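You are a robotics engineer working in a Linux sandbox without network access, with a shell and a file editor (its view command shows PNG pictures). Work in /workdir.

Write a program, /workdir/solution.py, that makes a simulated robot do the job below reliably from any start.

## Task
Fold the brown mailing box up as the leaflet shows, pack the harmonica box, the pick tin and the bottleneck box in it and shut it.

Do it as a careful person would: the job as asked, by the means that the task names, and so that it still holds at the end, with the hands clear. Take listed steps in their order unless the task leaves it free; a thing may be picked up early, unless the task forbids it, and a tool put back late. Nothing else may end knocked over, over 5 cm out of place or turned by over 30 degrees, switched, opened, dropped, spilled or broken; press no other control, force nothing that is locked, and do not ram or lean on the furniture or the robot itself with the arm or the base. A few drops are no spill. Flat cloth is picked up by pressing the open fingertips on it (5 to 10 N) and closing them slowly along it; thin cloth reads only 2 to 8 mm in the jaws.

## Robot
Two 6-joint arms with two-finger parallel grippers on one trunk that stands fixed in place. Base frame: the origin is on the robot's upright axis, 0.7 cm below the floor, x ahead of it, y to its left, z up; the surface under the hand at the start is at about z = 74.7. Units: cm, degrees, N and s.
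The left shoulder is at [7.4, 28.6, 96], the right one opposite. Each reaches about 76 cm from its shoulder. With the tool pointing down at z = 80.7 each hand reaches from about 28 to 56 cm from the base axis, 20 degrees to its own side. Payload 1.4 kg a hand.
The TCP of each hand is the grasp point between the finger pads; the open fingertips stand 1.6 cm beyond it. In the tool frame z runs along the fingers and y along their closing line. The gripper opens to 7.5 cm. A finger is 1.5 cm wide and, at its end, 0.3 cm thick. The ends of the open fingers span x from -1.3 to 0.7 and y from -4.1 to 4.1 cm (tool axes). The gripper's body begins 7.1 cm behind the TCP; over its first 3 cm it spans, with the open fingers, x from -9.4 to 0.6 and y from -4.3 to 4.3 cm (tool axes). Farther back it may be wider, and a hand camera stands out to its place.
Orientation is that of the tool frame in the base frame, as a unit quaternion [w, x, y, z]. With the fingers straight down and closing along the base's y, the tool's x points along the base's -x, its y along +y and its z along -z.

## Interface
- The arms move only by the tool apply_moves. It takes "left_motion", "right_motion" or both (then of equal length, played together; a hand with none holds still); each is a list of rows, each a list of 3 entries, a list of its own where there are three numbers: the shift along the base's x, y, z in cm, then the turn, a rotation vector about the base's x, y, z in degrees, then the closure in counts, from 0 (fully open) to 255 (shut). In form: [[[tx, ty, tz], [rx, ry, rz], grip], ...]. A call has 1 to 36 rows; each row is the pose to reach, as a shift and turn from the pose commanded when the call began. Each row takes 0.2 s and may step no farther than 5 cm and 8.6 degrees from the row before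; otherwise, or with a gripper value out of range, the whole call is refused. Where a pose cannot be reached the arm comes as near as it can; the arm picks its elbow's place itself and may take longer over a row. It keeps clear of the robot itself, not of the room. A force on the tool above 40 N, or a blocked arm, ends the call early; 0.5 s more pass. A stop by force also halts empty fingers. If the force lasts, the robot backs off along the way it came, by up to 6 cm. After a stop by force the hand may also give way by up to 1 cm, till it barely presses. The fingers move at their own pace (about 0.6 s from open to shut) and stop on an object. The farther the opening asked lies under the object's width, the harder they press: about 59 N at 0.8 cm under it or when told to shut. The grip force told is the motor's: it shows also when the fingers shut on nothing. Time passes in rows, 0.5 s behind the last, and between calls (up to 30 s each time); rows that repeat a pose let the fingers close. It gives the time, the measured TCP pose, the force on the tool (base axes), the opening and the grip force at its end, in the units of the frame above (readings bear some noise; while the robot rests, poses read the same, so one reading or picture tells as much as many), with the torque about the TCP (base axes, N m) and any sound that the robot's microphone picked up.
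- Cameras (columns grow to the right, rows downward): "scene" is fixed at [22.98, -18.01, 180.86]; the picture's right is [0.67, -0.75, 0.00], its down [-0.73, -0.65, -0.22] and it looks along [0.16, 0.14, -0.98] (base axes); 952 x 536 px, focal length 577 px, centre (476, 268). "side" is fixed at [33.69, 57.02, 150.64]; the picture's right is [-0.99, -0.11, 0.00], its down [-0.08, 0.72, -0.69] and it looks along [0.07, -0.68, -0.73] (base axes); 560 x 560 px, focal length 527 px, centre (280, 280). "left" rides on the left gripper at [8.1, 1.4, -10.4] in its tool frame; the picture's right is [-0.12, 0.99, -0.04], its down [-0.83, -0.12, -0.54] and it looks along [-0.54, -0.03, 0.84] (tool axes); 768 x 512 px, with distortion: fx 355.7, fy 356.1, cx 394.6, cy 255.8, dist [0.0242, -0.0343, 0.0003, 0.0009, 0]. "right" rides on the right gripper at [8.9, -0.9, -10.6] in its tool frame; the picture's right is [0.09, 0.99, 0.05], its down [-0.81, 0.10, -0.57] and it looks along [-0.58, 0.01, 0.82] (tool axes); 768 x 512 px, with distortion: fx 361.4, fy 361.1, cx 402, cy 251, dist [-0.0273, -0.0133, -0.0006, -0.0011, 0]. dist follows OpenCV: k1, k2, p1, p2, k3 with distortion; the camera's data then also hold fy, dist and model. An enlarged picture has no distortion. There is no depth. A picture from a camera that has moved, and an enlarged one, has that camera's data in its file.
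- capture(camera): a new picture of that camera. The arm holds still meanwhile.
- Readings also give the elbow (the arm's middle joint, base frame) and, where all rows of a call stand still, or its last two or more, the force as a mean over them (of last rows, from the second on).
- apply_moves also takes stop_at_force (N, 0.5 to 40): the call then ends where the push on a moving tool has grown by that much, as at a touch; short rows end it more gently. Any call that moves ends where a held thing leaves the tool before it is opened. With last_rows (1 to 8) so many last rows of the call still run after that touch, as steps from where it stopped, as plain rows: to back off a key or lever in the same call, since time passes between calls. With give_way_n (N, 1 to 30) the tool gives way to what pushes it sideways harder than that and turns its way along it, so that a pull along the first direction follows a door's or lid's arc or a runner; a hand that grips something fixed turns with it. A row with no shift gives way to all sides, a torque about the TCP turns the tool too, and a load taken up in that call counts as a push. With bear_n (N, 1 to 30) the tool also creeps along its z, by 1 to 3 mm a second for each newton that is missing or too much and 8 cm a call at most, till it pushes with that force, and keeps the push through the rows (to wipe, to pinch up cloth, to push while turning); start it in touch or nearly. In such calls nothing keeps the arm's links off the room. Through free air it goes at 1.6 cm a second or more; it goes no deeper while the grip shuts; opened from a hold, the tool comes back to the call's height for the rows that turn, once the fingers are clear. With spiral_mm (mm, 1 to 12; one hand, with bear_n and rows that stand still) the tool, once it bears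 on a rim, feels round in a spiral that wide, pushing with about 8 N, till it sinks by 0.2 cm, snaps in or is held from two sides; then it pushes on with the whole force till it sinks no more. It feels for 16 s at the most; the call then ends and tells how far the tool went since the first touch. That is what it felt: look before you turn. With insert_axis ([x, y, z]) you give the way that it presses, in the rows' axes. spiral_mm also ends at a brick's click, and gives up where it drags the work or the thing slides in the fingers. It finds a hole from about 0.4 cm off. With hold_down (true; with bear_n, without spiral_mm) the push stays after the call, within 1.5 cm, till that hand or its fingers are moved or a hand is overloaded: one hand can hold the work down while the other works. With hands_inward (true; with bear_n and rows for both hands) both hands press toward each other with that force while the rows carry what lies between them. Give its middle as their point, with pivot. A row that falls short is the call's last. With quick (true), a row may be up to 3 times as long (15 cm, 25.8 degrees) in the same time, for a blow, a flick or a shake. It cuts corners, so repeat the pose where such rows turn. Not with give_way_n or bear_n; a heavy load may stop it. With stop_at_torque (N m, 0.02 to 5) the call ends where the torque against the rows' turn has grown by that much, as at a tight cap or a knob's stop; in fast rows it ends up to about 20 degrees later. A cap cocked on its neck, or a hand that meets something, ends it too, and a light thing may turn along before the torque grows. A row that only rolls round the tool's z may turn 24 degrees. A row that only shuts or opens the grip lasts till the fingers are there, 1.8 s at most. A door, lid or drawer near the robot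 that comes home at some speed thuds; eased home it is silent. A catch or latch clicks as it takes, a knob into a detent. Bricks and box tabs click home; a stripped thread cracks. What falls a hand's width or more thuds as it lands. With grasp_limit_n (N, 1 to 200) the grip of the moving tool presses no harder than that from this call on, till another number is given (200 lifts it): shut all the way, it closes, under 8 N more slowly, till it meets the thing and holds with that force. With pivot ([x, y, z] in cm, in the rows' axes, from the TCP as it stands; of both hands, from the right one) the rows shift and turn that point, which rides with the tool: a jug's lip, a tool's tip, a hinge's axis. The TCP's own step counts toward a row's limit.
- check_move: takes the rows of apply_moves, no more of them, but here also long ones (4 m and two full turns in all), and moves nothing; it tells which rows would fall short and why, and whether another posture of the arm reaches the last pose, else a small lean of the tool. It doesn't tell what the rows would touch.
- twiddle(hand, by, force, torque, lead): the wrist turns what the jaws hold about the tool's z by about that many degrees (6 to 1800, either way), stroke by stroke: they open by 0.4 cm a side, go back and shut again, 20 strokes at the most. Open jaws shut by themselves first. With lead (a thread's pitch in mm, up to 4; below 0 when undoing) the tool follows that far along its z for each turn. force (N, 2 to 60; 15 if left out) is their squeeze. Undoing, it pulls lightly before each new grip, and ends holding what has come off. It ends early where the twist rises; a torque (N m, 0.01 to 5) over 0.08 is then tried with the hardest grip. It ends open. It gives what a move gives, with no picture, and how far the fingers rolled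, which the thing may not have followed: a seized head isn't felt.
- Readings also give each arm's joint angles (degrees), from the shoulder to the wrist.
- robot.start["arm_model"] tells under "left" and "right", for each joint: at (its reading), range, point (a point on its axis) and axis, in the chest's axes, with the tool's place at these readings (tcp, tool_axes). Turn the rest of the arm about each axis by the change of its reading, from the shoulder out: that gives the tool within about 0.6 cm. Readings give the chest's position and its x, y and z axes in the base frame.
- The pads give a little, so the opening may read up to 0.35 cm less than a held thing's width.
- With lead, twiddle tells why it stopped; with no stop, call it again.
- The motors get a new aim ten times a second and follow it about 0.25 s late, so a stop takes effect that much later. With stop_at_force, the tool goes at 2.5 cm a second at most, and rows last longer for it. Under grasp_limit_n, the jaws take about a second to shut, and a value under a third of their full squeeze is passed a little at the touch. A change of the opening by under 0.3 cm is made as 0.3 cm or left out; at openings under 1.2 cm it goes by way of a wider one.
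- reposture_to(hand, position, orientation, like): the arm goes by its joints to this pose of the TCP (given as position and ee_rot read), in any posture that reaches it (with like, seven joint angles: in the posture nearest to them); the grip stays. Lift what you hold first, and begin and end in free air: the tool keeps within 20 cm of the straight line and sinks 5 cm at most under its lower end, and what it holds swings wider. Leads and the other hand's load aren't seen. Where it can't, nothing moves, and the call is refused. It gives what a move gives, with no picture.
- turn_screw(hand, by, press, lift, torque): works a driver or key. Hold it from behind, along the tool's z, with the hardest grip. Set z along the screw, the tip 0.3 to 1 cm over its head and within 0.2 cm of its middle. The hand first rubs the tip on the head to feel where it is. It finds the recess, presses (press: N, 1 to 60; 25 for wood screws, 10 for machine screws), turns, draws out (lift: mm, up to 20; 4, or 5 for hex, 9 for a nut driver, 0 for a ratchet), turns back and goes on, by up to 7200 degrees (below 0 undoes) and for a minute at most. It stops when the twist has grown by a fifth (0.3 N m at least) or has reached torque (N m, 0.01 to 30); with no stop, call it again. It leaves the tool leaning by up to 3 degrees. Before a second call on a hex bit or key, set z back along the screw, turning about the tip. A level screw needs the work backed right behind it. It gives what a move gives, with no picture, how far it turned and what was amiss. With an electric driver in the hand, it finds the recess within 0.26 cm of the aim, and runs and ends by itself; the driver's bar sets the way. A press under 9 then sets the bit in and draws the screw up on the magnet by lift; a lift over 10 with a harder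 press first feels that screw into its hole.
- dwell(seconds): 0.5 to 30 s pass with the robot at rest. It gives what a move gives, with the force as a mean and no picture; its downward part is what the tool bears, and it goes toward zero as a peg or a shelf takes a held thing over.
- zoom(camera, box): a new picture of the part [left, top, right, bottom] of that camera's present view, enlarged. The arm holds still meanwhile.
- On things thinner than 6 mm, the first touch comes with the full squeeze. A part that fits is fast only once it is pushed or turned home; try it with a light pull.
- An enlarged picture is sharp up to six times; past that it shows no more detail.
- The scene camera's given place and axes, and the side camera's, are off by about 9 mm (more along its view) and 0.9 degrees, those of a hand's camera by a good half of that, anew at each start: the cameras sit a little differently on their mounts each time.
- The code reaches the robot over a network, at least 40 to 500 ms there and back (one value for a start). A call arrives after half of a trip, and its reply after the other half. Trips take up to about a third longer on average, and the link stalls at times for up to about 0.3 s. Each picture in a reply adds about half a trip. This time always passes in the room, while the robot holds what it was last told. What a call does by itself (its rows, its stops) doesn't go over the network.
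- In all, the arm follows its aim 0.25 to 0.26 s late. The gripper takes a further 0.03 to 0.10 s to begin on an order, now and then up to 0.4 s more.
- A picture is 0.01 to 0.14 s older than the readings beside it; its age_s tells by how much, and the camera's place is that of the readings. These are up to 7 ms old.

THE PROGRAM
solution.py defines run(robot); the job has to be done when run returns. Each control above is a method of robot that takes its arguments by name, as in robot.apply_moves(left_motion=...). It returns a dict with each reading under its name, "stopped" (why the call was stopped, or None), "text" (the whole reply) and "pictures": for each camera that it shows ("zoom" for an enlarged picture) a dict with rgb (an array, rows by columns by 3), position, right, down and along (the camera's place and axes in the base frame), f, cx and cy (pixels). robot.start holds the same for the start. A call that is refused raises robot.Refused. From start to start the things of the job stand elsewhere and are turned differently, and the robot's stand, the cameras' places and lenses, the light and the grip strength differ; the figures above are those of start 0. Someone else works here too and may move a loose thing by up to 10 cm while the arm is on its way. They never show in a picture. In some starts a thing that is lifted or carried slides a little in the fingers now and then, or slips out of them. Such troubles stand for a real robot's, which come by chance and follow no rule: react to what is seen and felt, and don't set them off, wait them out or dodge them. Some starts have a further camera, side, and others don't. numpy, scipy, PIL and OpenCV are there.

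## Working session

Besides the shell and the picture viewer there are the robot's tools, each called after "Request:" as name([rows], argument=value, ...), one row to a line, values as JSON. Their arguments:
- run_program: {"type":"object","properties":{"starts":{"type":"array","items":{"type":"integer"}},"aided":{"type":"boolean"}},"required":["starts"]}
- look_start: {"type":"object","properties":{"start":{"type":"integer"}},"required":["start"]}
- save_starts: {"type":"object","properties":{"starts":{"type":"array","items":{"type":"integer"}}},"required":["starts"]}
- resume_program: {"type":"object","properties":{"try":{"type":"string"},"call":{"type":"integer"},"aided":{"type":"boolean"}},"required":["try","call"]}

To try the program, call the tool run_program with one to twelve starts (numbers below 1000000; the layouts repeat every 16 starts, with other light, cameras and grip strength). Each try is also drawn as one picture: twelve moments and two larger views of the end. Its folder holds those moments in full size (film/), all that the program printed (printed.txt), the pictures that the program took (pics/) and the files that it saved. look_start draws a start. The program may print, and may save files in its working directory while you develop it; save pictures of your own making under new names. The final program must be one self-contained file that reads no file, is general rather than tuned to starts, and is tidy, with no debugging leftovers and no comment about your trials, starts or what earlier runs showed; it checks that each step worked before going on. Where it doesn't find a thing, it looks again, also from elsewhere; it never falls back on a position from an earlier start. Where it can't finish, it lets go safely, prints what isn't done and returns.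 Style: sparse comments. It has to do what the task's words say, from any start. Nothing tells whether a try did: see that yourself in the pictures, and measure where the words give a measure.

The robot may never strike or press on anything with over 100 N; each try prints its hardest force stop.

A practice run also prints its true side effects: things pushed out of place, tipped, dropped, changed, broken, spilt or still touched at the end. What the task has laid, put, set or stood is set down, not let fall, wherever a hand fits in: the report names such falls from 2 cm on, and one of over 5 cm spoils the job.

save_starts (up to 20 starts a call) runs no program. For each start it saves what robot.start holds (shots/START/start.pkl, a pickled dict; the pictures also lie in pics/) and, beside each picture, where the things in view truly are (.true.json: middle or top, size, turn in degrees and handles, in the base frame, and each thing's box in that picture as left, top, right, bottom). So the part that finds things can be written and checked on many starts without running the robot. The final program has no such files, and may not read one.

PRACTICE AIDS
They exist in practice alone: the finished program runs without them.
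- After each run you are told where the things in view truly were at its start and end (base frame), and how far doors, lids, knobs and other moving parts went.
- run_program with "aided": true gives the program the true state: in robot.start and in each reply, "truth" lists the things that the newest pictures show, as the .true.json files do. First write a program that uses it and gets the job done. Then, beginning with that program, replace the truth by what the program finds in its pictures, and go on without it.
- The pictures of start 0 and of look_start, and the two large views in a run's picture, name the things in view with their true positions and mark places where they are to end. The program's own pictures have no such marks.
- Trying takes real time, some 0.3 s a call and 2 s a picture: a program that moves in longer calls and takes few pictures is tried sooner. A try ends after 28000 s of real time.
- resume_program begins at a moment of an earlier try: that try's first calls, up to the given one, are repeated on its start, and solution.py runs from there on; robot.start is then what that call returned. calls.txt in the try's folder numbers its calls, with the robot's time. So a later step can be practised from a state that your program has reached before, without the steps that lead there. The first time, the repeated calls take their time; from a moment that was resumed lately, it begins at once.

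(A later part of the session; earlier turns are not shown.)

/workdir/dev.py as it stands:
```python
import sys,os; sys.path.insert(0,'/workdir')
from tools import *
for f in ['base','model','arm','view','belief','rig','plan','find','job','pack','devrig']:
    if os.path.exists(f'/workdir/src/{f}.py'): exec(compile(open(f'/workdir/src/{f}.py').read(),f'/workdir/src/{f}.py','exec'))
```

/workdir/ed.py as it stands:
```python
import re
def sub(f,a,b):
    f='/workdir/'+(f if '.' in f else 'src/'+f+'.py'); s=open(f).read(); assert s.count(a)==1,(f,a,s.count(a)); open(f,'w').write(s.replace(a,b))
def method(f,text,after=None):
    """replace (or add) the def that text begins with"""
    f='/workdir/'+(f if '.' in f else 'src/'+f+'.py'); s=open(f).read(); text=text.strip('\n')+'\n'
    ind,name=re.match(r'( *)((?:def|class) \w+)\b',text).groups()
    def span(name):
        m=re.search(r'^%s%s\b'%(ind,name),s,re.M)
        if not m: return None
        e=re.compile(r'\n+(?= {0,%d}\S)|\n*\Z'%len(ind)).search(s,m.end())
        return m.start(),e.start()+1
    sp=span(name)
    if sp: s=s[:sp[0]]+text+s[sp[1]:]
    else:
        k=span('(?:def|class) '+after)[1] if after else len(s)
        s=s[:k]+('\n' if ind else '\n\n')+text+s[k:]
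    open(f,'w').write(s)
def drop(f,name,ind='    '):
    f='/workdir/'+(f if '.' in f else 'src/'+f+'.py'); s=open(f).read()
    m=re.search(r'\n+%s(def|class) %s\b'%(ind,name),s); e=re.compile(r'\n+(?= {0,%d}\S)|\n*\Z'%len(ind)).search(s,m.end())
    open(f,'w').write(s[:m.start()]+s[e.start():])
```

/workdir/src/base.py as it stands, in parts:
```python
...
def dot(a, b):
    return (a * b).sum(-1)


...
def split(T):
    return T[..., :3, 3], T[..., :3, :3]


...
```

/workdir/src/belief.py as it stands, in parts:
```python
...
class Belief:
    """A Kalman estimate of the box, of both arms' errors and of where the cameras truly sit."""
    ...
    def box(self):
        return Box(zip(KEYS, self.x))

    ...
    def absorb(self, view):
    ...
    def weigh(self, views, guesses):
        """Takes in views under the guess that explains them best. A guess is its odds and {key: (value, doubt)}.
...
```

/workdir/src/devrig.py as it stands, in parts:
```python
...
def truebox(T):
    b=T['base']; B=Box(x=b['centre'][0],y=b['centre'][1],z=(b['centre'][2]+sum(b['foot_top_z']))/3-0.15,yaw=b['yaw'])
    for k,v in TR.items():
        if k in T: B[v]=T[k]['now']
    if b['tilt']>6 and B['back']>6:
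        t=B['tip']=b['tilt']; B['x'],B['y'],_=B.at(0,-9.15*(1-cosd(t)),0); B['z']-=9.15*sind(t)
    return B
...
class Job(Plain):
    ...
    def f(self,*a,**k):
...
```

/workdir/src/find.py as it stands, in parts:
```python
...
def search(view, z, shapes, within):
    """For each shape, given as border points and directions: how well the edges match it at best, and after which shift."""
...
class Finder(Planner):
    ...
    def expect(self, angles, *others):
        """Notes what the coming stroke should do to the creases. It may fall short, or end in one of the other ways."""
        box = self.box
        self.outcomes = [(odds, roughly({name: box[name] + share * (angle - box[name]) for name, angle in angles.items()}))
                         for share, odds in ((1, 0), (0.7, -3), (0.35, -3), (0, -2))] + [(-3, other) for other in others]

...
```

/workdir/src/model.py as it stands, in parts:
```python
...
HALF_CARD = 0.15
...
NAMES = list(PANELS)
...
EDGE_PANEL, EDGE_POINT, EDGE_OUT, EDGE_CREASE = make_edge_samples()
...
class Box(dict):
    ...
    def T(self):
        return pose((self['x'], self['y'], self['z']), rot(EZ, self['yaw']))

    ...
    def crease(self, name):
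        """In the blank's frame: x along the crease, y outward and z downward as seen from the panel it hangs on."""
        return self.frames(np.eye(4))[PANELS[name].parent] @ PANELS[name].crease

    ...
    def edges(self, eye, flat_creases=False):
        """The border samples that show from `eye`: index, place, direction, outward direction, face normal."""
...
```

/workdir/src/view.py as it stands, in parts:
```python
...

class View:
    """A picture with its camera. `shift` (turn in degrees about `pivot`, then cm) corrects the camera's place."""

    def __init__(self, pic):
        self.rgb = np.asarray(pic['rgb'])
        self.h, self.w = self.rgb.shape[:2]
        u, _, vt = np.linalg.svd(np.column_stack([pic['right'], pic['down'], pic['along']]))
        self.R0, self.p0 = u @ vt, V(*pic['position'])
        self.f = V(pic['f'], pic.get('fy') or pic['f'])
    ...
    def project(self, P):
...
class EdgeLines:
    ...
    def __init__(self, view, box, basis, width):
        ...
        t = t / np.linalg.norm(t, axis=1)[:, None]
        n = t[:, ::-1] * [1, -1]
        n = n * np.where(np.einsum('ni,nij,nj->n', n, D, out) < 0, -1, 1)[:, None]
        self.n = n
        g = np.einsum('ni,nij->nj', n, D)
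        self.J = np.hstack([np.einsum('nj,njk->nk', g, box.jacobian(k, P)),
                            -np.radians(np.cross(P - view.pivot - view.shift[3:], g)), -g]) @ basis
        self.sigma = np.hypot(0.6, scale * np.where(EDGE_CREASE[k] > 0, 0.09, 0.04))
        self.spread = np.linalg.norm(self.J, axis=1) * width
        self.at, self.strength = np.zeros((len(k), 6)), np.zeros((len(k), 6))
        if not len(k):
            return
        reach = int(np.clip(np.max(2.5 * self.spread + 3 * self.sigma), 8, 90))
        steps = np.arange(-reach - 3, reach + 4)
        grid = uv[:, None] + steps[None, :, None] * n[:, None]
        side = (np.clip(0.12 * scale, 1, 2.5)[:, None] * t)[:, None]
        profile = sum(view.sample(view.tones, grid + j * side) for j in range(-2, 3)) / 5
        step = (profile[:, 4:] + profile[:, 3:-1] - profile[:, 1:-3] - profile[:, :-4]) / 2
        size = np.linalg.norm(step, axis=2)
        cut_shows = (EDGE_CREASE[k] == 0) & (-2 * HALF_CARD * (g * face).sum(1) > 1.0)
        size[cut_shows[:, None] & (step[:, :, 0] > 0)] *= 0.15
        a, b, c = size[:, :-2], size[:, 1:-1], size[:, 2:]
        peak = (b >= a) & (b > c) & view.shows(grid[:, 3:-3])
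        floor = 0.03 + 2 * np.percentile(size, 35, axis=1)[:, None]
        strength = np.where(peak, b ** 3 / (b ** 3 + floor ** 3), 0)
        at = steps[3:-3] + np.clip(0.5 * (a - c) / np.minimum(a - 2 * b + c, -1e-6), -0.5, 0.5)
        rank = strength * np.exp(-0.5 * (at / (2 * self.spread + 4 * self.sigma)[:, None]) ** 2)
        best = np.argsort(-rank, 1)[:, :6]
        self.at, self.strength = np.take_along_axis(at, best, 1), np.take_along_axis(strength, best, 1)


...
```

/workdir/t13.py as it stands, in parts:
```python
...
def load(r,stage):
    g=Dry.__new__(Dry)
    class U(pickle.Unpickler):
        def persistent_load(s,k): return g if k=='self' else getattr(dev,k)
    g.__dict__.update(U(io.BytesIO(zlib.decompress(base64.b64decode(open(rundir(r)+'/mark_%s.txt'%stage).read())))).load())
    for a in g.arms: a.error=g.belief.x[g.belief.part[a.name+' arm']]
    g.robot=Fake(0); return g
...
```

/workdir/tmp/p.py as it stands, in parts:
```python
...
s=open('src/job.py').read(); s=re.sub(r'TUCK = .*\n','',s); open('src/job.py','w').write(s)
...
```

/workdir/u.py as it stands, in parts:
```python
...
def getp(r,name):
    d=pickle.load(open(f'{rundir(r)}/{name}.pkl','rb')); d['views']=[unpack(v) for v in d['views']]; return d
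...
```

View /workdir/tmp/v1.png

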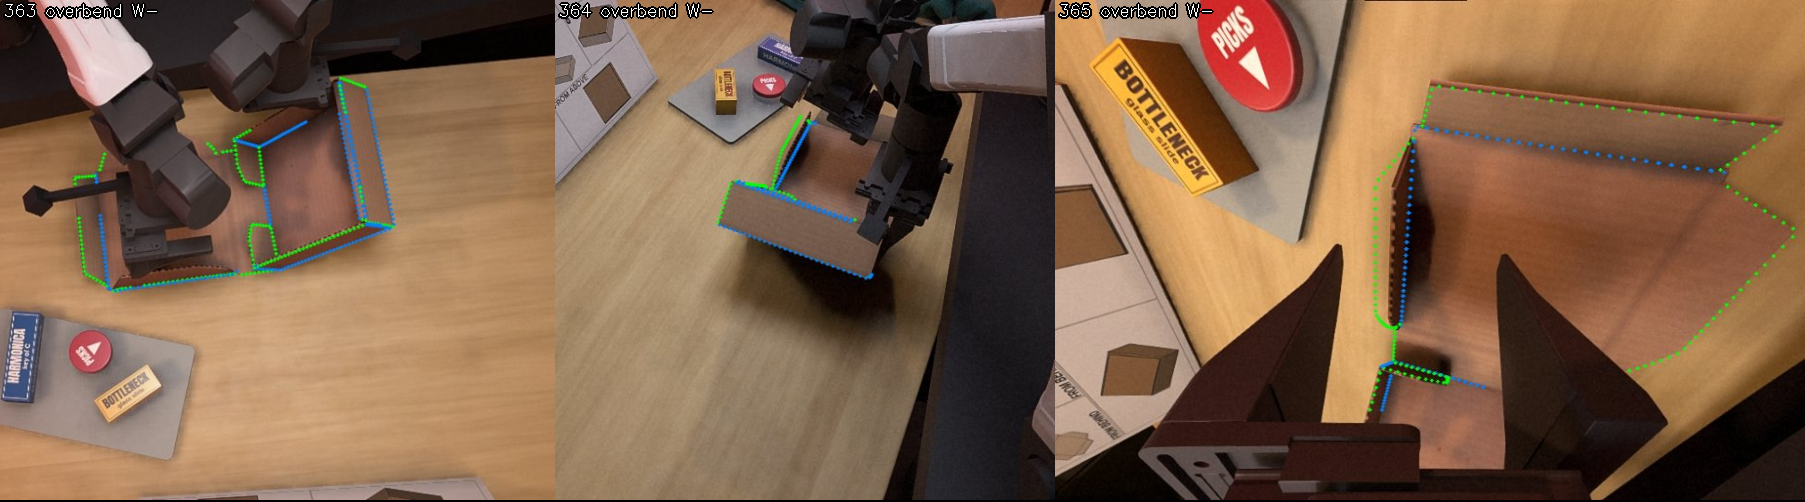

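View /workdir/tmp/v.png

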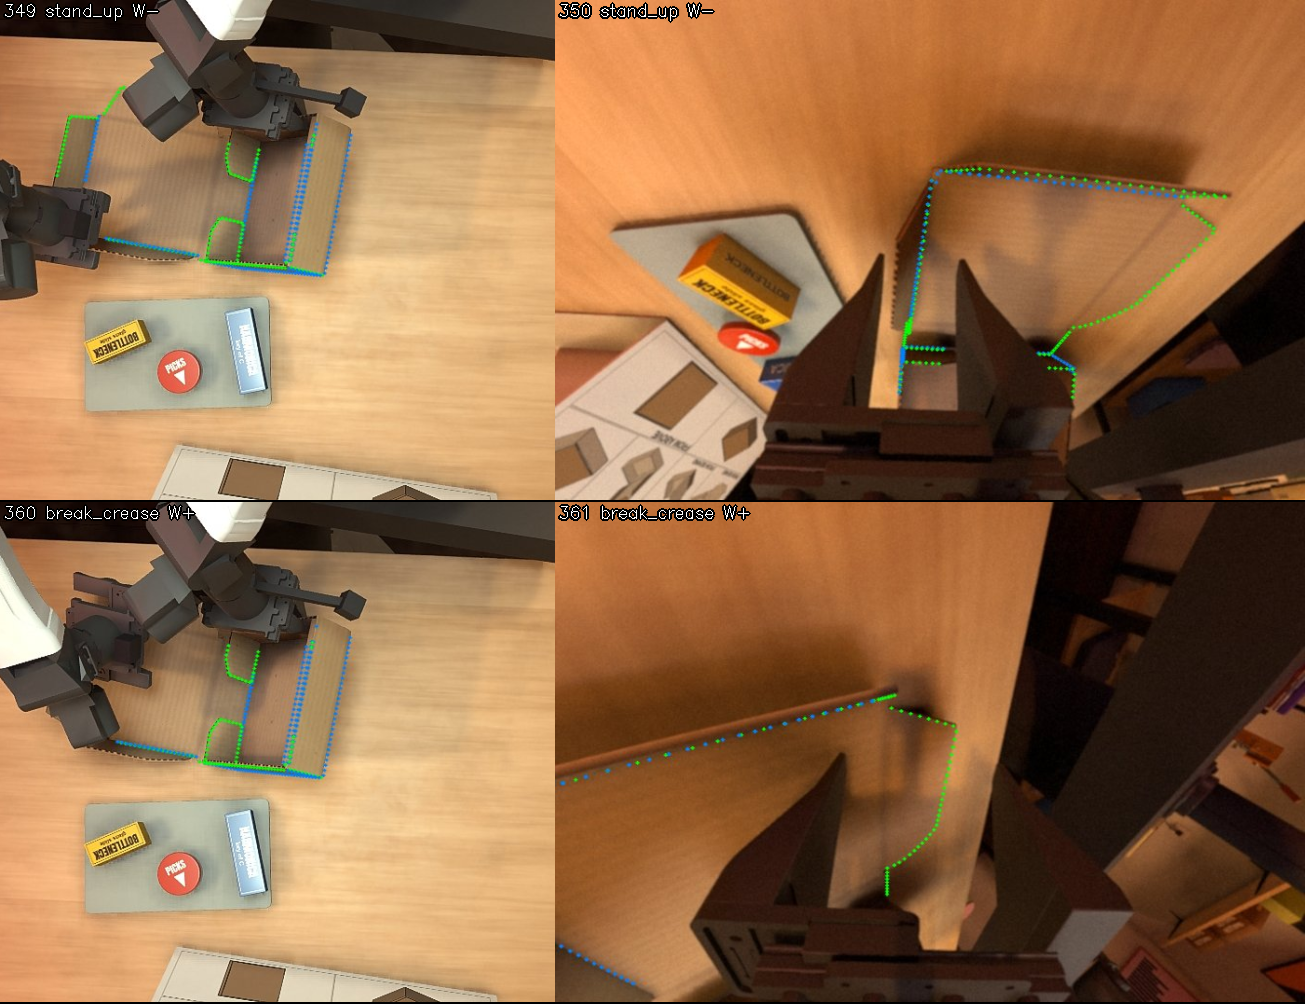

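```bash
cd /workdir && cat > t17.py <<'E'
from u import *
d=getp(sys.argv[1],'f%04d'%int(sys.argv[2])); T=truebox(d['truth']); key=sys.argv[3]; print(T[key])
for a in range(56,104,4):
    b=Belief(); b.x[:],b.C=d['before'][0].copy(),d['before'][1].copy()
    b.expect(key,a,1.2)
    fits=[b.absorb(v) for v in d['views']]
    print(a,[(round(f.score),round(f.support,2)) for f in fits],round(sum(f.score for f in fits)),round(b.box[key],1))
b=Belief(); b.x[:],b.C=d['before'][0].copy(),d['before'][1].copy(); b.expect(key,T[key],0.1); [b.absorb(v) for v in d['views']]
ims=[]
for v in d['views']:
    c=v.project((b.box.T@b.box.crease(key))[:3,3]); h=int(9*v.f[0]/norm(v.p-(b.box.T@b.box.crease(key))[:3,3])); s=700/(2*h)
    M=np.float32([[s,0,350-s*c[0]],[0,s,350-s*c[1]]]); im=cv2.warpAffine(v.rgb[:,:,::-1].copy(),M,(700,700),flags=cv2.INTER_CUBIC)
    k,P,*_=b.box.edges(v.p)
    for kk,uv in zip(k,v.project(P)): cv2.circle(im,tuple(np.int32(M@[*uv,1]).tolist()),2,(0,255,0) if not EDGE_CREASE[kk] else (255,128,0),-1)
    ims.append(im)
cv2.imwrite('/workdir/tmp/v.png',np.hstack(ims))
E
./py t17.py 093_start64 365 wing-; cp tmp/v.png tmp/v1.png; ./py t17.py 093_start66 350 wing-; cat src/model.py
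```

```text
95.2
56 [(39, 0.52), (6, 0.38), (20, 0.54)] 65 55.9
60 [(40, 0.53), (7, 0.39), (20, 0.55)] 66 60.4
64 [(40, 0.53), (7, 0.4), (20, 0.54)] 67 64.5
68 [(40, 0.61), (8, 0.41), (21, 0.55)] 68 73.6
72 [(52, 0.63), (8, 0.42), (21, 0.55)] 81 74.6
76 [(55, 0.62), (8, 0.42), (21, 0.55)] 83 75.4
80 [(52, 0.67), (8, 0.42), (22, 0.56)] 82 78.8
84 [(44, 0.65), (9, 0.43), (22, 0.56)] 75 79.7
88 [(38, 0.56), (14, 0.68), (33, 0.67)] 85 91.7
92 [(39, 0.57), (20, 0.75), (35, 0.69)] 94 92.9
96 [(43, 0.59), (10, 0.58), (28, 0.67)] 81 94.5
100 [(45, 0.61), (11, 0.53), (25, 0.59)] 82 101.3
64.6
56 [(35, 0.53), (21, 0.51)] 56 57.8
60 [(34, 0.53), (25, 0.56)] 59 60.0
64 [(32, 0.49), (26, 0.55)] 58 62.7
68 [(28, 0.48), (26, 0.55)] 53 65.4
72 [(26, 0.45), (21, 0.52)] 47 72.5
76 [(27, 0.46), (21, 0.52)] 47 77.1
80 [(32, 0.57), (22, 0.54)] 54 84.3
84 [(40, 0.6), (22, 0.54)] 61 85.0
88 [(26, 0.49), (16, 0.51)] 42 88.7
92 [(24, 0.5), (15, 0.51)] 40 90.2
96 [(13, 0.42), (9, 0.48)] 23 93.4
100 [(19, 0.46), (16, 0.5)] 34 100.1


# ---------------------------------------------------------------- the blank
# Blank frame: origin under the middle of the floor, x across, y toward the lid, z up.

HALF_CARD = 0.15
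STATE, PLACE = ['x', 'y', 'z', 'yaw', 'tip'], ['x', 'y', 'yaw']


class Panel:
    def __init__(self, name, parent, hinge, outward, outline):
        self.name, self.parent = name, parent
        self.hinge = V(*hinge, HALF_CARD)
        self.axis = np.cross(V(*outward, 0), EZ)
        poly = np.array(outline, float)
        self.outline = poly if cv2.contourArea(np.float32(poly), True) > 0 else poly[::-1]
        out, along = (poly - hinge) @ outward, (poly - hinge) @ self.axis[:2]
        self.reach = out.max()
        self.crease = pose(self.hinge + self.axis * along[out > self.reach - 0.01].mean(), frame(-EZ, -self.axis))
        self.beside = Prism(poly).beside

    def bent(self, angle):
        turn = rot(self.axis, angle)
        return pose(self.hinge - turn @ self.hinge, turn)


def mirrored(half):
    return half + [(-x, y) for x, y in half[::-1]]


def make_panels():
    panels = [
        Panel('floor', None, (0, 0), (1, 0), mirrored([(8.65, -9.15), (8.65, 9.15)])),
        Panel('front', 'floor', (0, -9.15), (0, -1), mirrored([(8.79, -9.15), (8.79, -14.27), (8.39, -14.27)])),
        Panel('top', 'front', (0, -14.27), (0, -1), mirrored([(8.39, -14.27), (8.39, -14.92)])),
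        Panel('inner', 'top', (0, -14.92), (0, -1),
              mirrored([(8.39, -14.92), (8.1, -19.8), (6.52, -19.8), (6.32, -20.1), (3.2, -20.1), (3.0, -19.8)])),
        Panel('back', 'floor', (0, 9.15), (0, 1), mirrored([(8.67, 9.15), (8.67, 14.27), (8.25, 14.27)])),
        Panel('lid', 'back', (0, 14.27), (0, 1), mirrored([(8.25, 14.27), (8.25, 31.56)])),
        Panel('flap', 'lid', (0, 31.56), (0, 1), mirrored([(7.72, 31.56), (6.5, 35.83)]))]
    for s, tag in ((1, '+'), (-1, '-')):
        def on_side(points):
            return [(s * x, y) for x, y in points]
        panels += [
            Panel('side' + tag, 'floor', (s * 8.65, 0), (s, 0),
                  on_side([(8.65, -8.85), (13.76, -8.85), (13.76, 8.85), (8.65, 8.85)])),
            Panel('front ear' + tag, 'side' + tag, (0, -8.85), (0, -1),
                  on_side([(8.98, -8.85), (13.6, -8.85), (13.6, -12.8), (12.6, -14.77), (8.98, -14.77)])),
            Panel('back ear' + tag, 'side' + tag, (0, 8.85), (0, 1),
                  on_side([(8.98, 8.85), (13.6, 8.85), (13.6, 12.65), (12.6, 14.65), (8.98, 14.65)])),
            Panel('wing' + tag, 'lid', (s * 8.25, 0), (s, 0),
                  on_side([(8.25, 14.89), (9.05, 15.05), (9.9, 15.63), (10.78, 16.62), (11.68, 17.95),
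                           (12.5, 19.57), (12.5, 29.2), (8.25, 30.94)]))]
    return {p.name: p for p in panels}


PANELS = make_panels()
NAMES = list(PANELS)
KEYS = STATE + NAMES[1:]


def lineage(name):
    return [] if name == 'floor' else [name] + lineage(PANELS[name].parent)


def make_edge_samples(spacing=0.6):
    """Points on the panels' borders: panel, place, outward direction, and the crease they lie on (0: a cut edge)."""
    rows = []
    slots = [np.array([(a, -8.71), (a, -8.22), (a + 3.66, -8.22), (a + 3.66, -8.71)]) for a in (-6.6, 2.94)]
    for i, panel in enumerate(PANELS.values()):
        joined = [p for p in PANELS.values() if p.parent and panel.name in (p.name, p.parent)]
        for poly in [panel.outline] + (slots if i == 0 else []):
            for a, b in zip(poly, np.roll(poly, -1, 0)):
                length = np.linalg.norm(b - a)
                if length < 0.6:
                    continue
                t = (b - a) / length
                crease = [NAMES.index(p.name) for p in joined
                          if max(abs(np.cross(p.axis, V(*e, 0) - p.hinge)[2]) for e in (a, b)) < 0.02]
                n = max(1, round(length / spacing))
                rows += [(i, *(a + (b - a) * (k + 0.5) / n), t[1], -t[0], max(crease + [0])) for k in range(n)]
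    rows = np.array(rows)
    flat = np.zeros((len(rows), 1))
    return (rows[:, 0].astype(int), np.hstack([rows[:, 1:3], flat + HALF_CARD]),
            np.hstack([rows[:, 3:5], flat]), rows[:, 5].astype(int))


EDGE_PANEL, EDGE_POINT, EDGE_OUT, EDGE_CREASE = make_edge_samples()
MOVED_BY = np.array([[h in lineage(n) for h in NAMES[1:]] for n in NAMES])


class Box(dict):
    """The blank's place on the table, how far it is tipped over its back crease, and the angle of each crease."""

    def __init__(self, *args, **values):
        super().__init__({k: 0.0 for k in KEYS})
        self.update(*args, **values)

    def but(self, changes):
        return Box({**self, **changes})

    @property
    def T(self):
        return pose((self['x'], self['y'], self['z']), rot(EZ, self['yaw']))

    def at(self, x, y, z):
        return (self.T @ V(x, y, z, 1))[:3]

    def frames(self, T=None):
        """Where each panel's part of the flat blank has gone."""
        out = {'floor': (self.T if T is None else T) @ PANELS['back'].bent(-self['tip'])}
        for name in NAMES[1:]:
            out[name] = out[PANELS[name].parent] @ PANELS[name].bent(self[name])
        return out

    def crease(self, name):
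        """In the blank's frame: x along the crease, y outward and z downward as seen from the panel it hangs on."""
        return self.frames(np.eye(4))[PANELS[name].parent] @ PANELS[name].crease

    def outline(self):
        """Points on the panels' borders, in the blank's frame."""
        return moved(np.array(list(self.frames(np.eye(4)).values()))[EDGE_PANEL], EDGE_POINT[:, None])[EDGE_CREASE <= EDGE_PANEL, 0][::3]

    def edges(self, eye, flat_creases=False):
        """The border samples that show from `eye`: index, place, direction, outward direction, face normal."""
        frames = self.frames()
        ts, Rs = split(np.array(list(frames.values()))[EDGE_PANEL])
        P = np.einsum('nij,nj->ni', Rs, EDGE_POINT) + ts
        out = np.einsum('nij,nj->ni', Rs, EDGE_OUT)
        facing = np.sign(((eye - P) * Rs[:, :, 2]).sum(1))
        face = Rs[:, :, 2] * facing[:, None]
        bend = np.array([0.0] + [self[n] for n in NAMES[1:]])[EDGE_CREASE] * facing
        P = P + HALF_CARD * (face - out * np.tan(np.radians(np.clip(bend, 0, 130)) / 2)[:, None])
        shows = (EDGE_CREASE == 0) | (np.abs(bend) > 35) | (EDGE_CREASE == EDGE_PANEL) & flat_creases
        for i, name in enumerate(NAMES):
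            t, R = split(frames[name])
            a, b = (P - t) @ R - V(0, 0, HALF_CARD), (eye - t) @ R - V(0, 0, HALF_CARD)
            for level in (HALF_CARD - 0.02, 0.02 - HALF_CARD):
                u = (level - a[:, 2]) / (b[2] - a[:, 2] + 1e-9)
                hit = a[:, :2] + u[:, None] * (b - a)[:, :2]
                inside = PANELS[name].beside(hit) < 0.05
                shows &= ~(inside & (u * np.linalg.norm(b - a, axis=1) > 0.1) & (u < 1) & (EDGE_PANEL != i))
        k = np.flatnonzero(shows)
        return k, P[k], np.cross(Rs[k, :, 2], out[k]), out[k], face[k]

    def jacobian(self, k, P):
        J = np.zeros((len(P), 3, len(KEYS)))
        J[:, :, :3] = np.eye(3)
        J[:, :, 3] = np.radians(np.cross(EZ, P - self.at(0, 0, 0)))
        J[:, :, 4] = np.radians(np.cross(-self.T[:3, 0], P - self.at(*PANELS['back'].hinge)))
        frames = self.frames()
        for j, name in enumerate(NAMES[1:]):
            t, R = split(frames[name])
            m = MOVED_BY[EDGE_PANEL[k], j]
            J[m, :, len(STATE) + j] = np.radians(np.cross(R @ PANELS[name].axis, P[m] - t - R @ PANELS[name].hinge))
        return J

    def distances(self, P, T=None):
        """About how far points are from each panel."""
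        out = {}
        for name, F in self.frames(T).items():
            p = (P - F[:3, 3]) @ F[:3, :3]
            out[name] = np.hypot(np.maximum(PANELS[name].beside(p), 0), p[..., 2] - HALF_CARD) - HALF_CARD
        return out
```

View /workdir/tmp/v1.png

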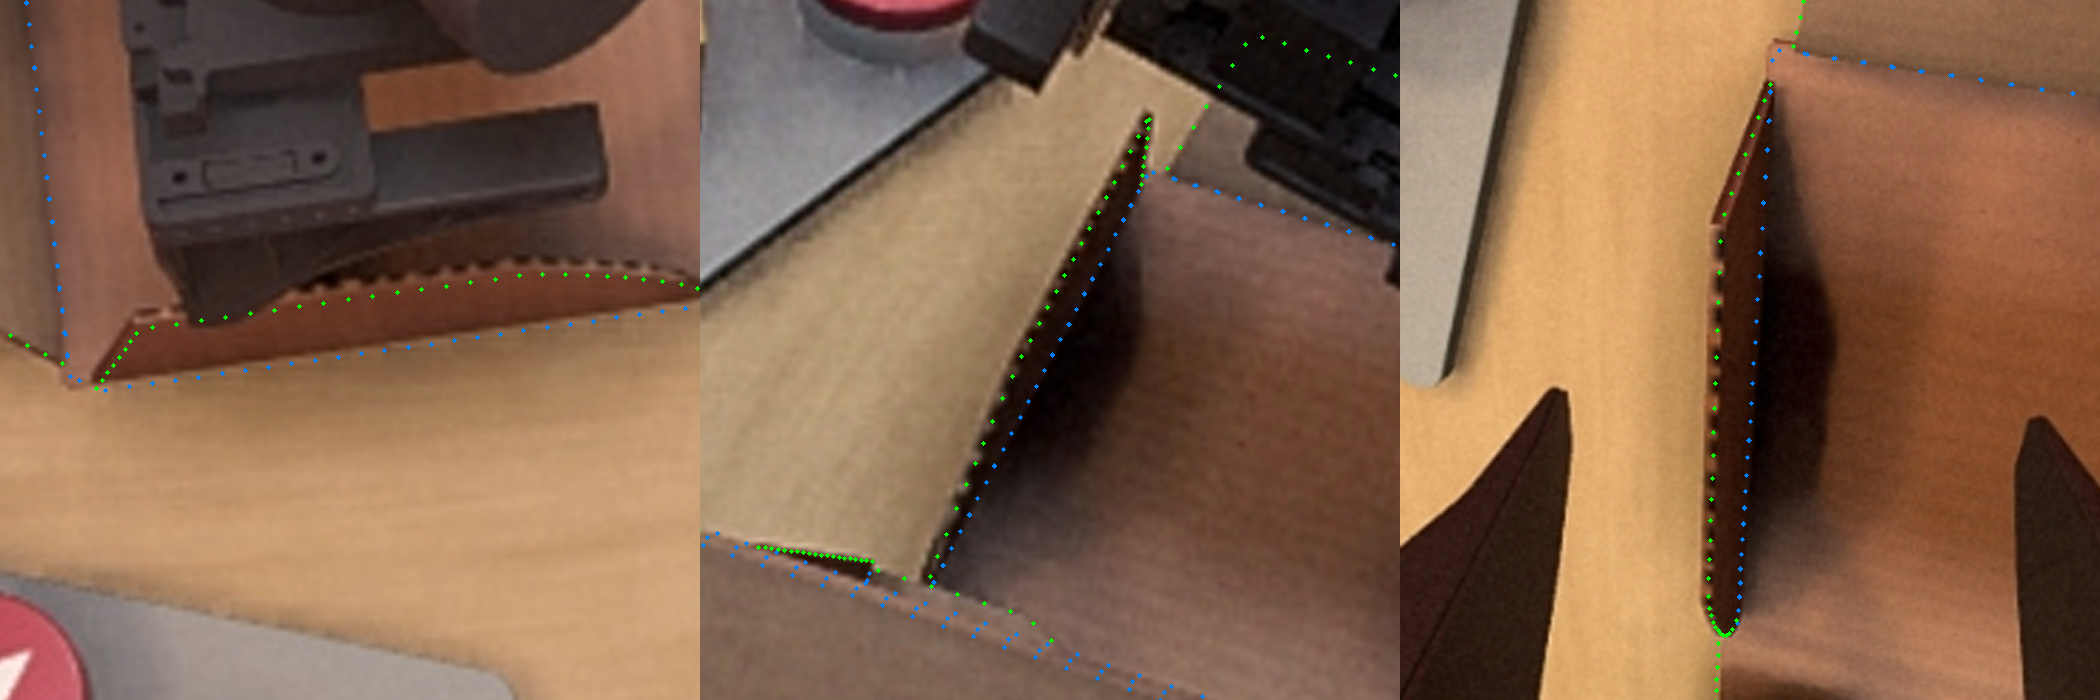

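View /workdir/tmp/v.png

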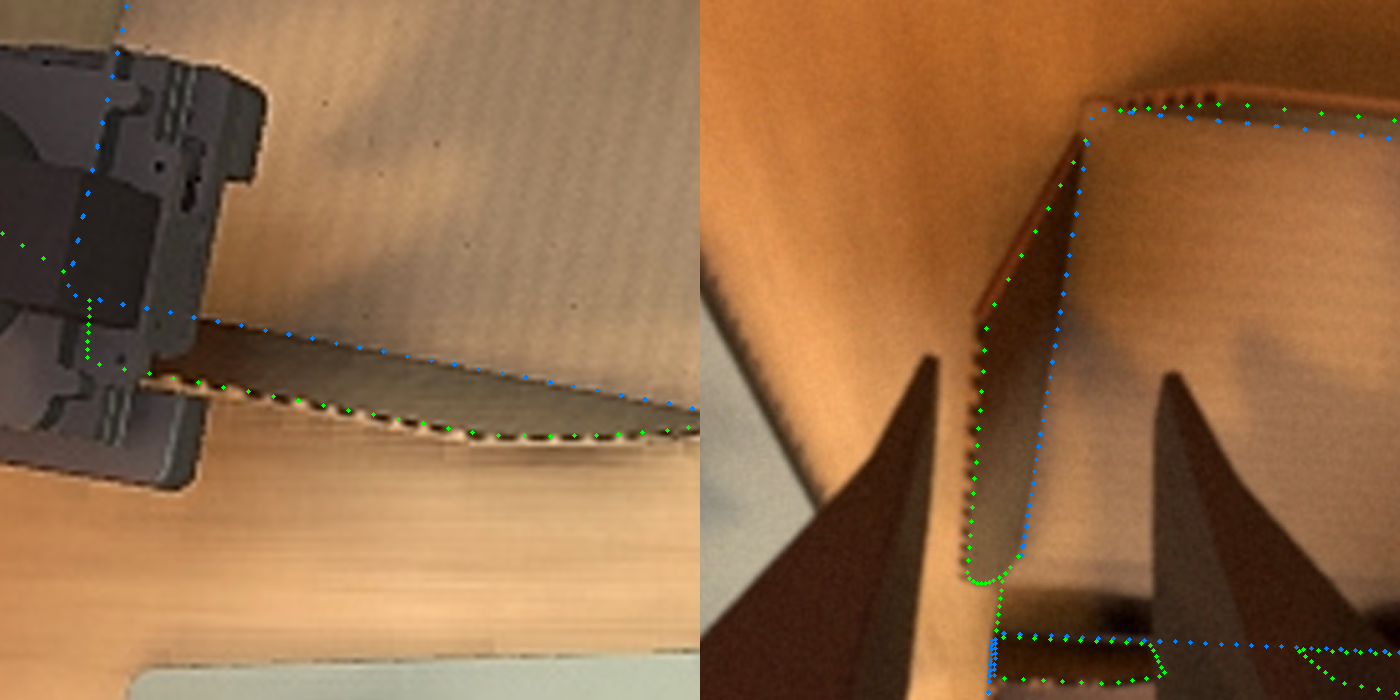

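```bash
cd /workdir && cat u.py py | head -40; cat > t18.py <<'E'
"""t18.py NAME TAGREGEX RUNGLOB [patch.py] : refits saved reviews"""
import u
from u import *
import glob,re,multiprocessing as mp,time
name,tags,runs=sys.argv[1:4]
def one(f):
    r=f.split('/')[-2]; d=pickle.load(open(f,'rb'))
    if not re.search(tags,d['tag']) or 'base' not in d['truth'] or not d['a'] or not isinstance(d['a'][0],list) or not d['a'][0][0][1]: return
    d=getp(r,os.path.basename(f)[:-4]); T=truebox(d['truth']); b=Belief(); b.x[:],b.C=d['before'][0].copy(),d['before'][1].copy()
    G=d['a'][0]
    if os.environ.get('DOUBT'): G=[(o,{k:(v,float(os.environ['DOUBT']) if s==6 else s) for k,(v,s) in g.items()}) for o,g in G]
    t=time.process_time(); s=b.weigh(d['views'],G); keys=[k for k in G[0][1] if k in d['fresh']]
    return r,int(f[-8:-4]),d['tag'],s,{k:(T[k],b.box[k]) for k in keys},{k:b.box[k]-T[k] for k in NAMES[1:] if k in d['fresh']},time.process_time()-t
with mp.Pool(2) as p: R=[r for r in p.map(one,sorted(sum([glob.glob('/workdir/runs/%s*/f0*.pkl'%g) for g in runs.split(',')],[])),20) if r]
pickle.dump(R,open('/workdir/tmp/t18_%s.pkl'%name,'wb'))
E=np.array([max([abs(a-b) for a,b in r[4].values()]+[0]) for r in R]); S=np.array([r[3] for r in R])
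print(name,len(R),'err mean %.2f p90 %.1f >6:%d >10:%d'%(E.mean(),np.percentile(E,90),(E>6).sum(),(E>10).sum()),'support p1 %.2f p10 %.2f p50 %.2f'%tuple(np.percentile(S,[1,10,50])),'t %.1f'%np.mean([r[6] for r in R]))
print('; '.join('%s:%d %s %s'%(r[0].replace('start',''),r[1],r[2],' '.join('%.0f(%.0f)'%v for v in r[4].values())) for r,e in zip(R,E) if e>8)[:1500])
E
time ./py t18.py base 'stand_up|overbend' 093
```

```text
from dev import *
import os
def unpack(d):
    v=View.__new__(View); v.__dict__.update(d['view']); v.rgb=cv2.imdecode(d['rgb'],1); v.free=cv2.imdecode(d['free'],0)
    log=np.log(cv2.GaussianBlur(v.rgb.astype(np.float32),(0,0),0.7)+12); v.tones=log@np.float32([[1/3,1.4,0.5],[1/3,-1.4,0.5],[1/3,0,-1.0]]); return v
def rundir(r): return f'/workdir/runs/{r}' if os.path.isdir(f'/workdir/runs/{r}') else sorted(glob.glob(f'/workdir/runs/{r}*'))[0]
def getp(r,name):
    d=pickle.load(open(f'{rundir(r)}/{name}.pkl','rb')); d['views']=[unpack(v) for v in d['views']]; return d
def topview(g,boxes=(),k=5):
    im=np.full((90*k,130*k,3),255,np.uint8); px=lambda P:np.int32(np.stack([(65-P[...,1])*k,(90-P[...,0])*k],-1))
    G=np.stack(np.meshgrid(90-np.arange(90*k)/k,65-np.arange(130*k)/k,indexing='ij'),-1)
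    im[g.table.beside(G)<0]=(200,225,240)
    for p in g.things.values(): im[p.beside(G)<0]=im[p.beside(G)<0]*0.7
    for s in(1,-1): cv2.circle(im,tuple(map(int,px(V(6,30*s)))),52*k,(0,0,0),1); cv2.circle(im,tuple(map(int,px(V(6,30*s)))),3*k,(0,0,0),-1)
    cv2.rectangle(im,tuple(map(int,px(V(14,41)))),tuple(map(int,px(V(-14,-41)))),(0,0,0))
    for i,b in enumerate(boxes):
        col=[(0,0,255),(0,140,0),(255,0,0),(200,0,200),(0,140,255),(120,120,0),(0,0,0)][i%7]
        for n in (NAMES if i==0 else ['floor','lid']): cv2.polylines(im,[px(moved(b.T,np.c_[PANELS[n].outline,0*PANELS[n].outline[:,0]]))],True,col,1)
    return im
#!/bin/bash
cd /workdir; OMP_NUM_THREADS=1 OPENBLAS_NUM_THREADS=1 PYTHONPATH=/workdir:$PYTHONPATH python3 "$@"
base 122 err mean 3.38 p90 12.9 >6:15 >10:14 support p1 0.49 p10 0.59 p50 0.68 t 1.3
093_64:74 overbend S- 84(73); 093_64:86 overbend S- 86(73); 093_64:365 overbend W- 95(79); 093_64:378 overbend W- 95(78); 093_64:390 overbend W- 95(78); 093_64:402 overbend W- 95(78); 093_64:414 overbend W- 96(78); 093_64:426 overbend W- 96(78); 093_64:438 overbend W- 96(78); 093_64:451 overbend W- 96(78); 093_64:464 overbend W- 96(78); 093_64:476 overbend W- 96(78); 093_64:488 overbend W- 96(78); 093_64:500 overbend W- 96(78)
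real	1m21.152s
user	2m36.270s
sys	0m0.444s
```

```bash
cd /workdir && cat dev.py | head -12; (time ./py t18.py base 'stand_up|overbend|fold_ear' 093,088) 2>&1 | cut -c1-900 | head -3; cat > e_.py <<'E'
from ed import *
sub('view','''        cut_shows = (EDGE_CREASE[k] == 0) & (-2 * HALF_CARD * (g * face).sum(1) > 1.0)
        size[cut_shows[:, None] & (step[:, :, 0] > 0)] *= 0.15
''','''        # A cut is darker than the face beside it, unless it looks up; then either of its borders may show.
        cut, upward = (EDGE_CREASE[k] == 0)[:, None] * -2 * HALF_CARD * dot(g, face)[:, None], out[:, 2:] > 0.6
        size[(cut > 1) & ~upward & (step[:, :, 0] > 0)] *= 0.15
''')
sub('view','''        rank = strength *''','''        at, strength = np.hstack([at, at - cut]), np.hstack([strength, float(os.environ['FAR']) * strength * (upward & (cut > 1))])
        rank = strength *''')
sub('view','''        self.spread = np.linalg.norm(self.J''','''        apart = (uv - uv[:, None]) / scale[:, None, None]
        together = (abs(dot(apart, n[:, None])) < 0.2) & (abs(dot(apart, t[:, None])) < 0.3) & (abs(t @ t.T) > 0.95)
        if os.environ['SHARE']=='1': self.weight /= np.maximum(together @ self.weight, 1)
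        self.spread = np.linalg.norm(self.J''')
sub('view','class View:','import os\nclass View:')
E
./py e_.py;  FAR=0 SHARE=1 ./py t18.py a 'stand_up|overbend|fold_ear' 093,088 | cut -c1-900
```

```text
import sys,os; sys.path.insert(0,'/workdir')
from tools import *
for f in ['base','model','arm','view','belief','rig','plan','find','job','pack','devrig']:
    if os.path.exists(f'/workdir/src/{f}.py'): exec(compile(open(f'/workdir/src/{f}.py').read(),f'/workdir/src/{f}.py','exec'))
base 327 err mean 2.54 p90 4.2 >6:18 >10:16 support p1 0.49 p10 0.59 p50 0.70 t 1.2
088_20:351 overbend W+ 96(86); 088_21:162 fold_ear FE- 77(-0); 088_21:357 overbend W+ 96(73); 093_64:74 overbend S- 84(73); 093_64:86 overbend S- 86(73); 093_64:365 overbend W- 95(79); 093_64:378 overbend W- 95(78); 093_64:390 overbend W- 95(78); 093_64:402 overbend W- 95(78); 093_64:414 overbend W- 96(78); 093_64:426 overbend W- 96(78); 093_64:438 overbend W- 96(78); 093_64:451 overbend W- 96(78); 093_64:464 overbend W- 96(78); 093_64:476 overbend W- 96(78); 093_64:488 overbend W- 96(78); 093_64:500 overbend W- 96(78)

a 327 err mean 2.09 p90 3.5 >6:14 >10:13 support p1 0.56 p10 0.61 p50 0.72 t 1.5
088_20:351 overbend W+ 96(87); 093_64:86 overbend S- 86(73); 093_64:365 overbend W- 95(75); 093_64:378 overbend W- 95(79); 093_64:390 overbend W- 95(78); 093_64:402 overbend W- 95(78); 093_64:414 overbend W- 96(78); 093_64:426 overbend W- 96(78); 093_64:438 overbend W- 96(78); 093_64:451 overbend W- 96(78); 093_64:464 overbend W- 96(78); 093_64:476 overbend W- 96(78); 093_64:488 overbend W- 96(78); 093_64:500 overbend W- 96(78)
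```

```bash
cd /workdir && FAR=0.7 SHARE=1 ./py t18.py b 'stand_up|overbend|fold_ear' 093,088 | cut -c1-900
```

```text
b 327 err mean 1.83 p90 3.0 >6:14 >10:13 support p1 0.56 p10 0.63 p50 0.73 t 1.5
088_20:351 overbend W+ 96(87); 093_64:86 overbend S- 86(73); 093_64:365 overbend W- 95(79); 093_64:378 overbend W- 95(79); 093_64:390 overbend W- 95(78); 093_64:402 overbend W- 95(78); 093_64:414 overbend W- 96(79); 093_64:426 overbend W- 96(78); 093_64:438 overbend W- 96(78); 093_64:451 overbend W- 96(78); 093_64:464 overbend W- 96(78); 093_64:476 overbend W- 96(78); 093_64:488 overbend W- 96(78); 093_64:500 overbend W- 96(78)
```

```bash
cd /workdir && grep -n "FAR\|SHARE" src/view.py | cut -c1-80 && sed -i "s/^    if os.environ.get('DOUBT'): .*/    if os.environ.get('DOUBT'): G=[(o,{k:(v,float(os.environ['DOUBT']) if s==6 else s) for k,(v,s) in g.items()}) for o,g in G[:1]]+G/" t18.py && DOUBT=2 FAR=0.7 SHARE=1 timeout 570 ./py t18.py c 'stand_up|overbend|fold_ear' 093,088 | cut -c1-900
```

```text
87:        if os.environ['SHARE']=='1': self.weight /= np.maximum(together @ sel
107:        at, strength = np.hstack([at, at - cut]), np.hstack([strength, float
c 327 err mean 1.13 p90 2.2 >6:0 >10:0 support p1 0.56 p10 0.63 p50 0.73 t 1.8
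```

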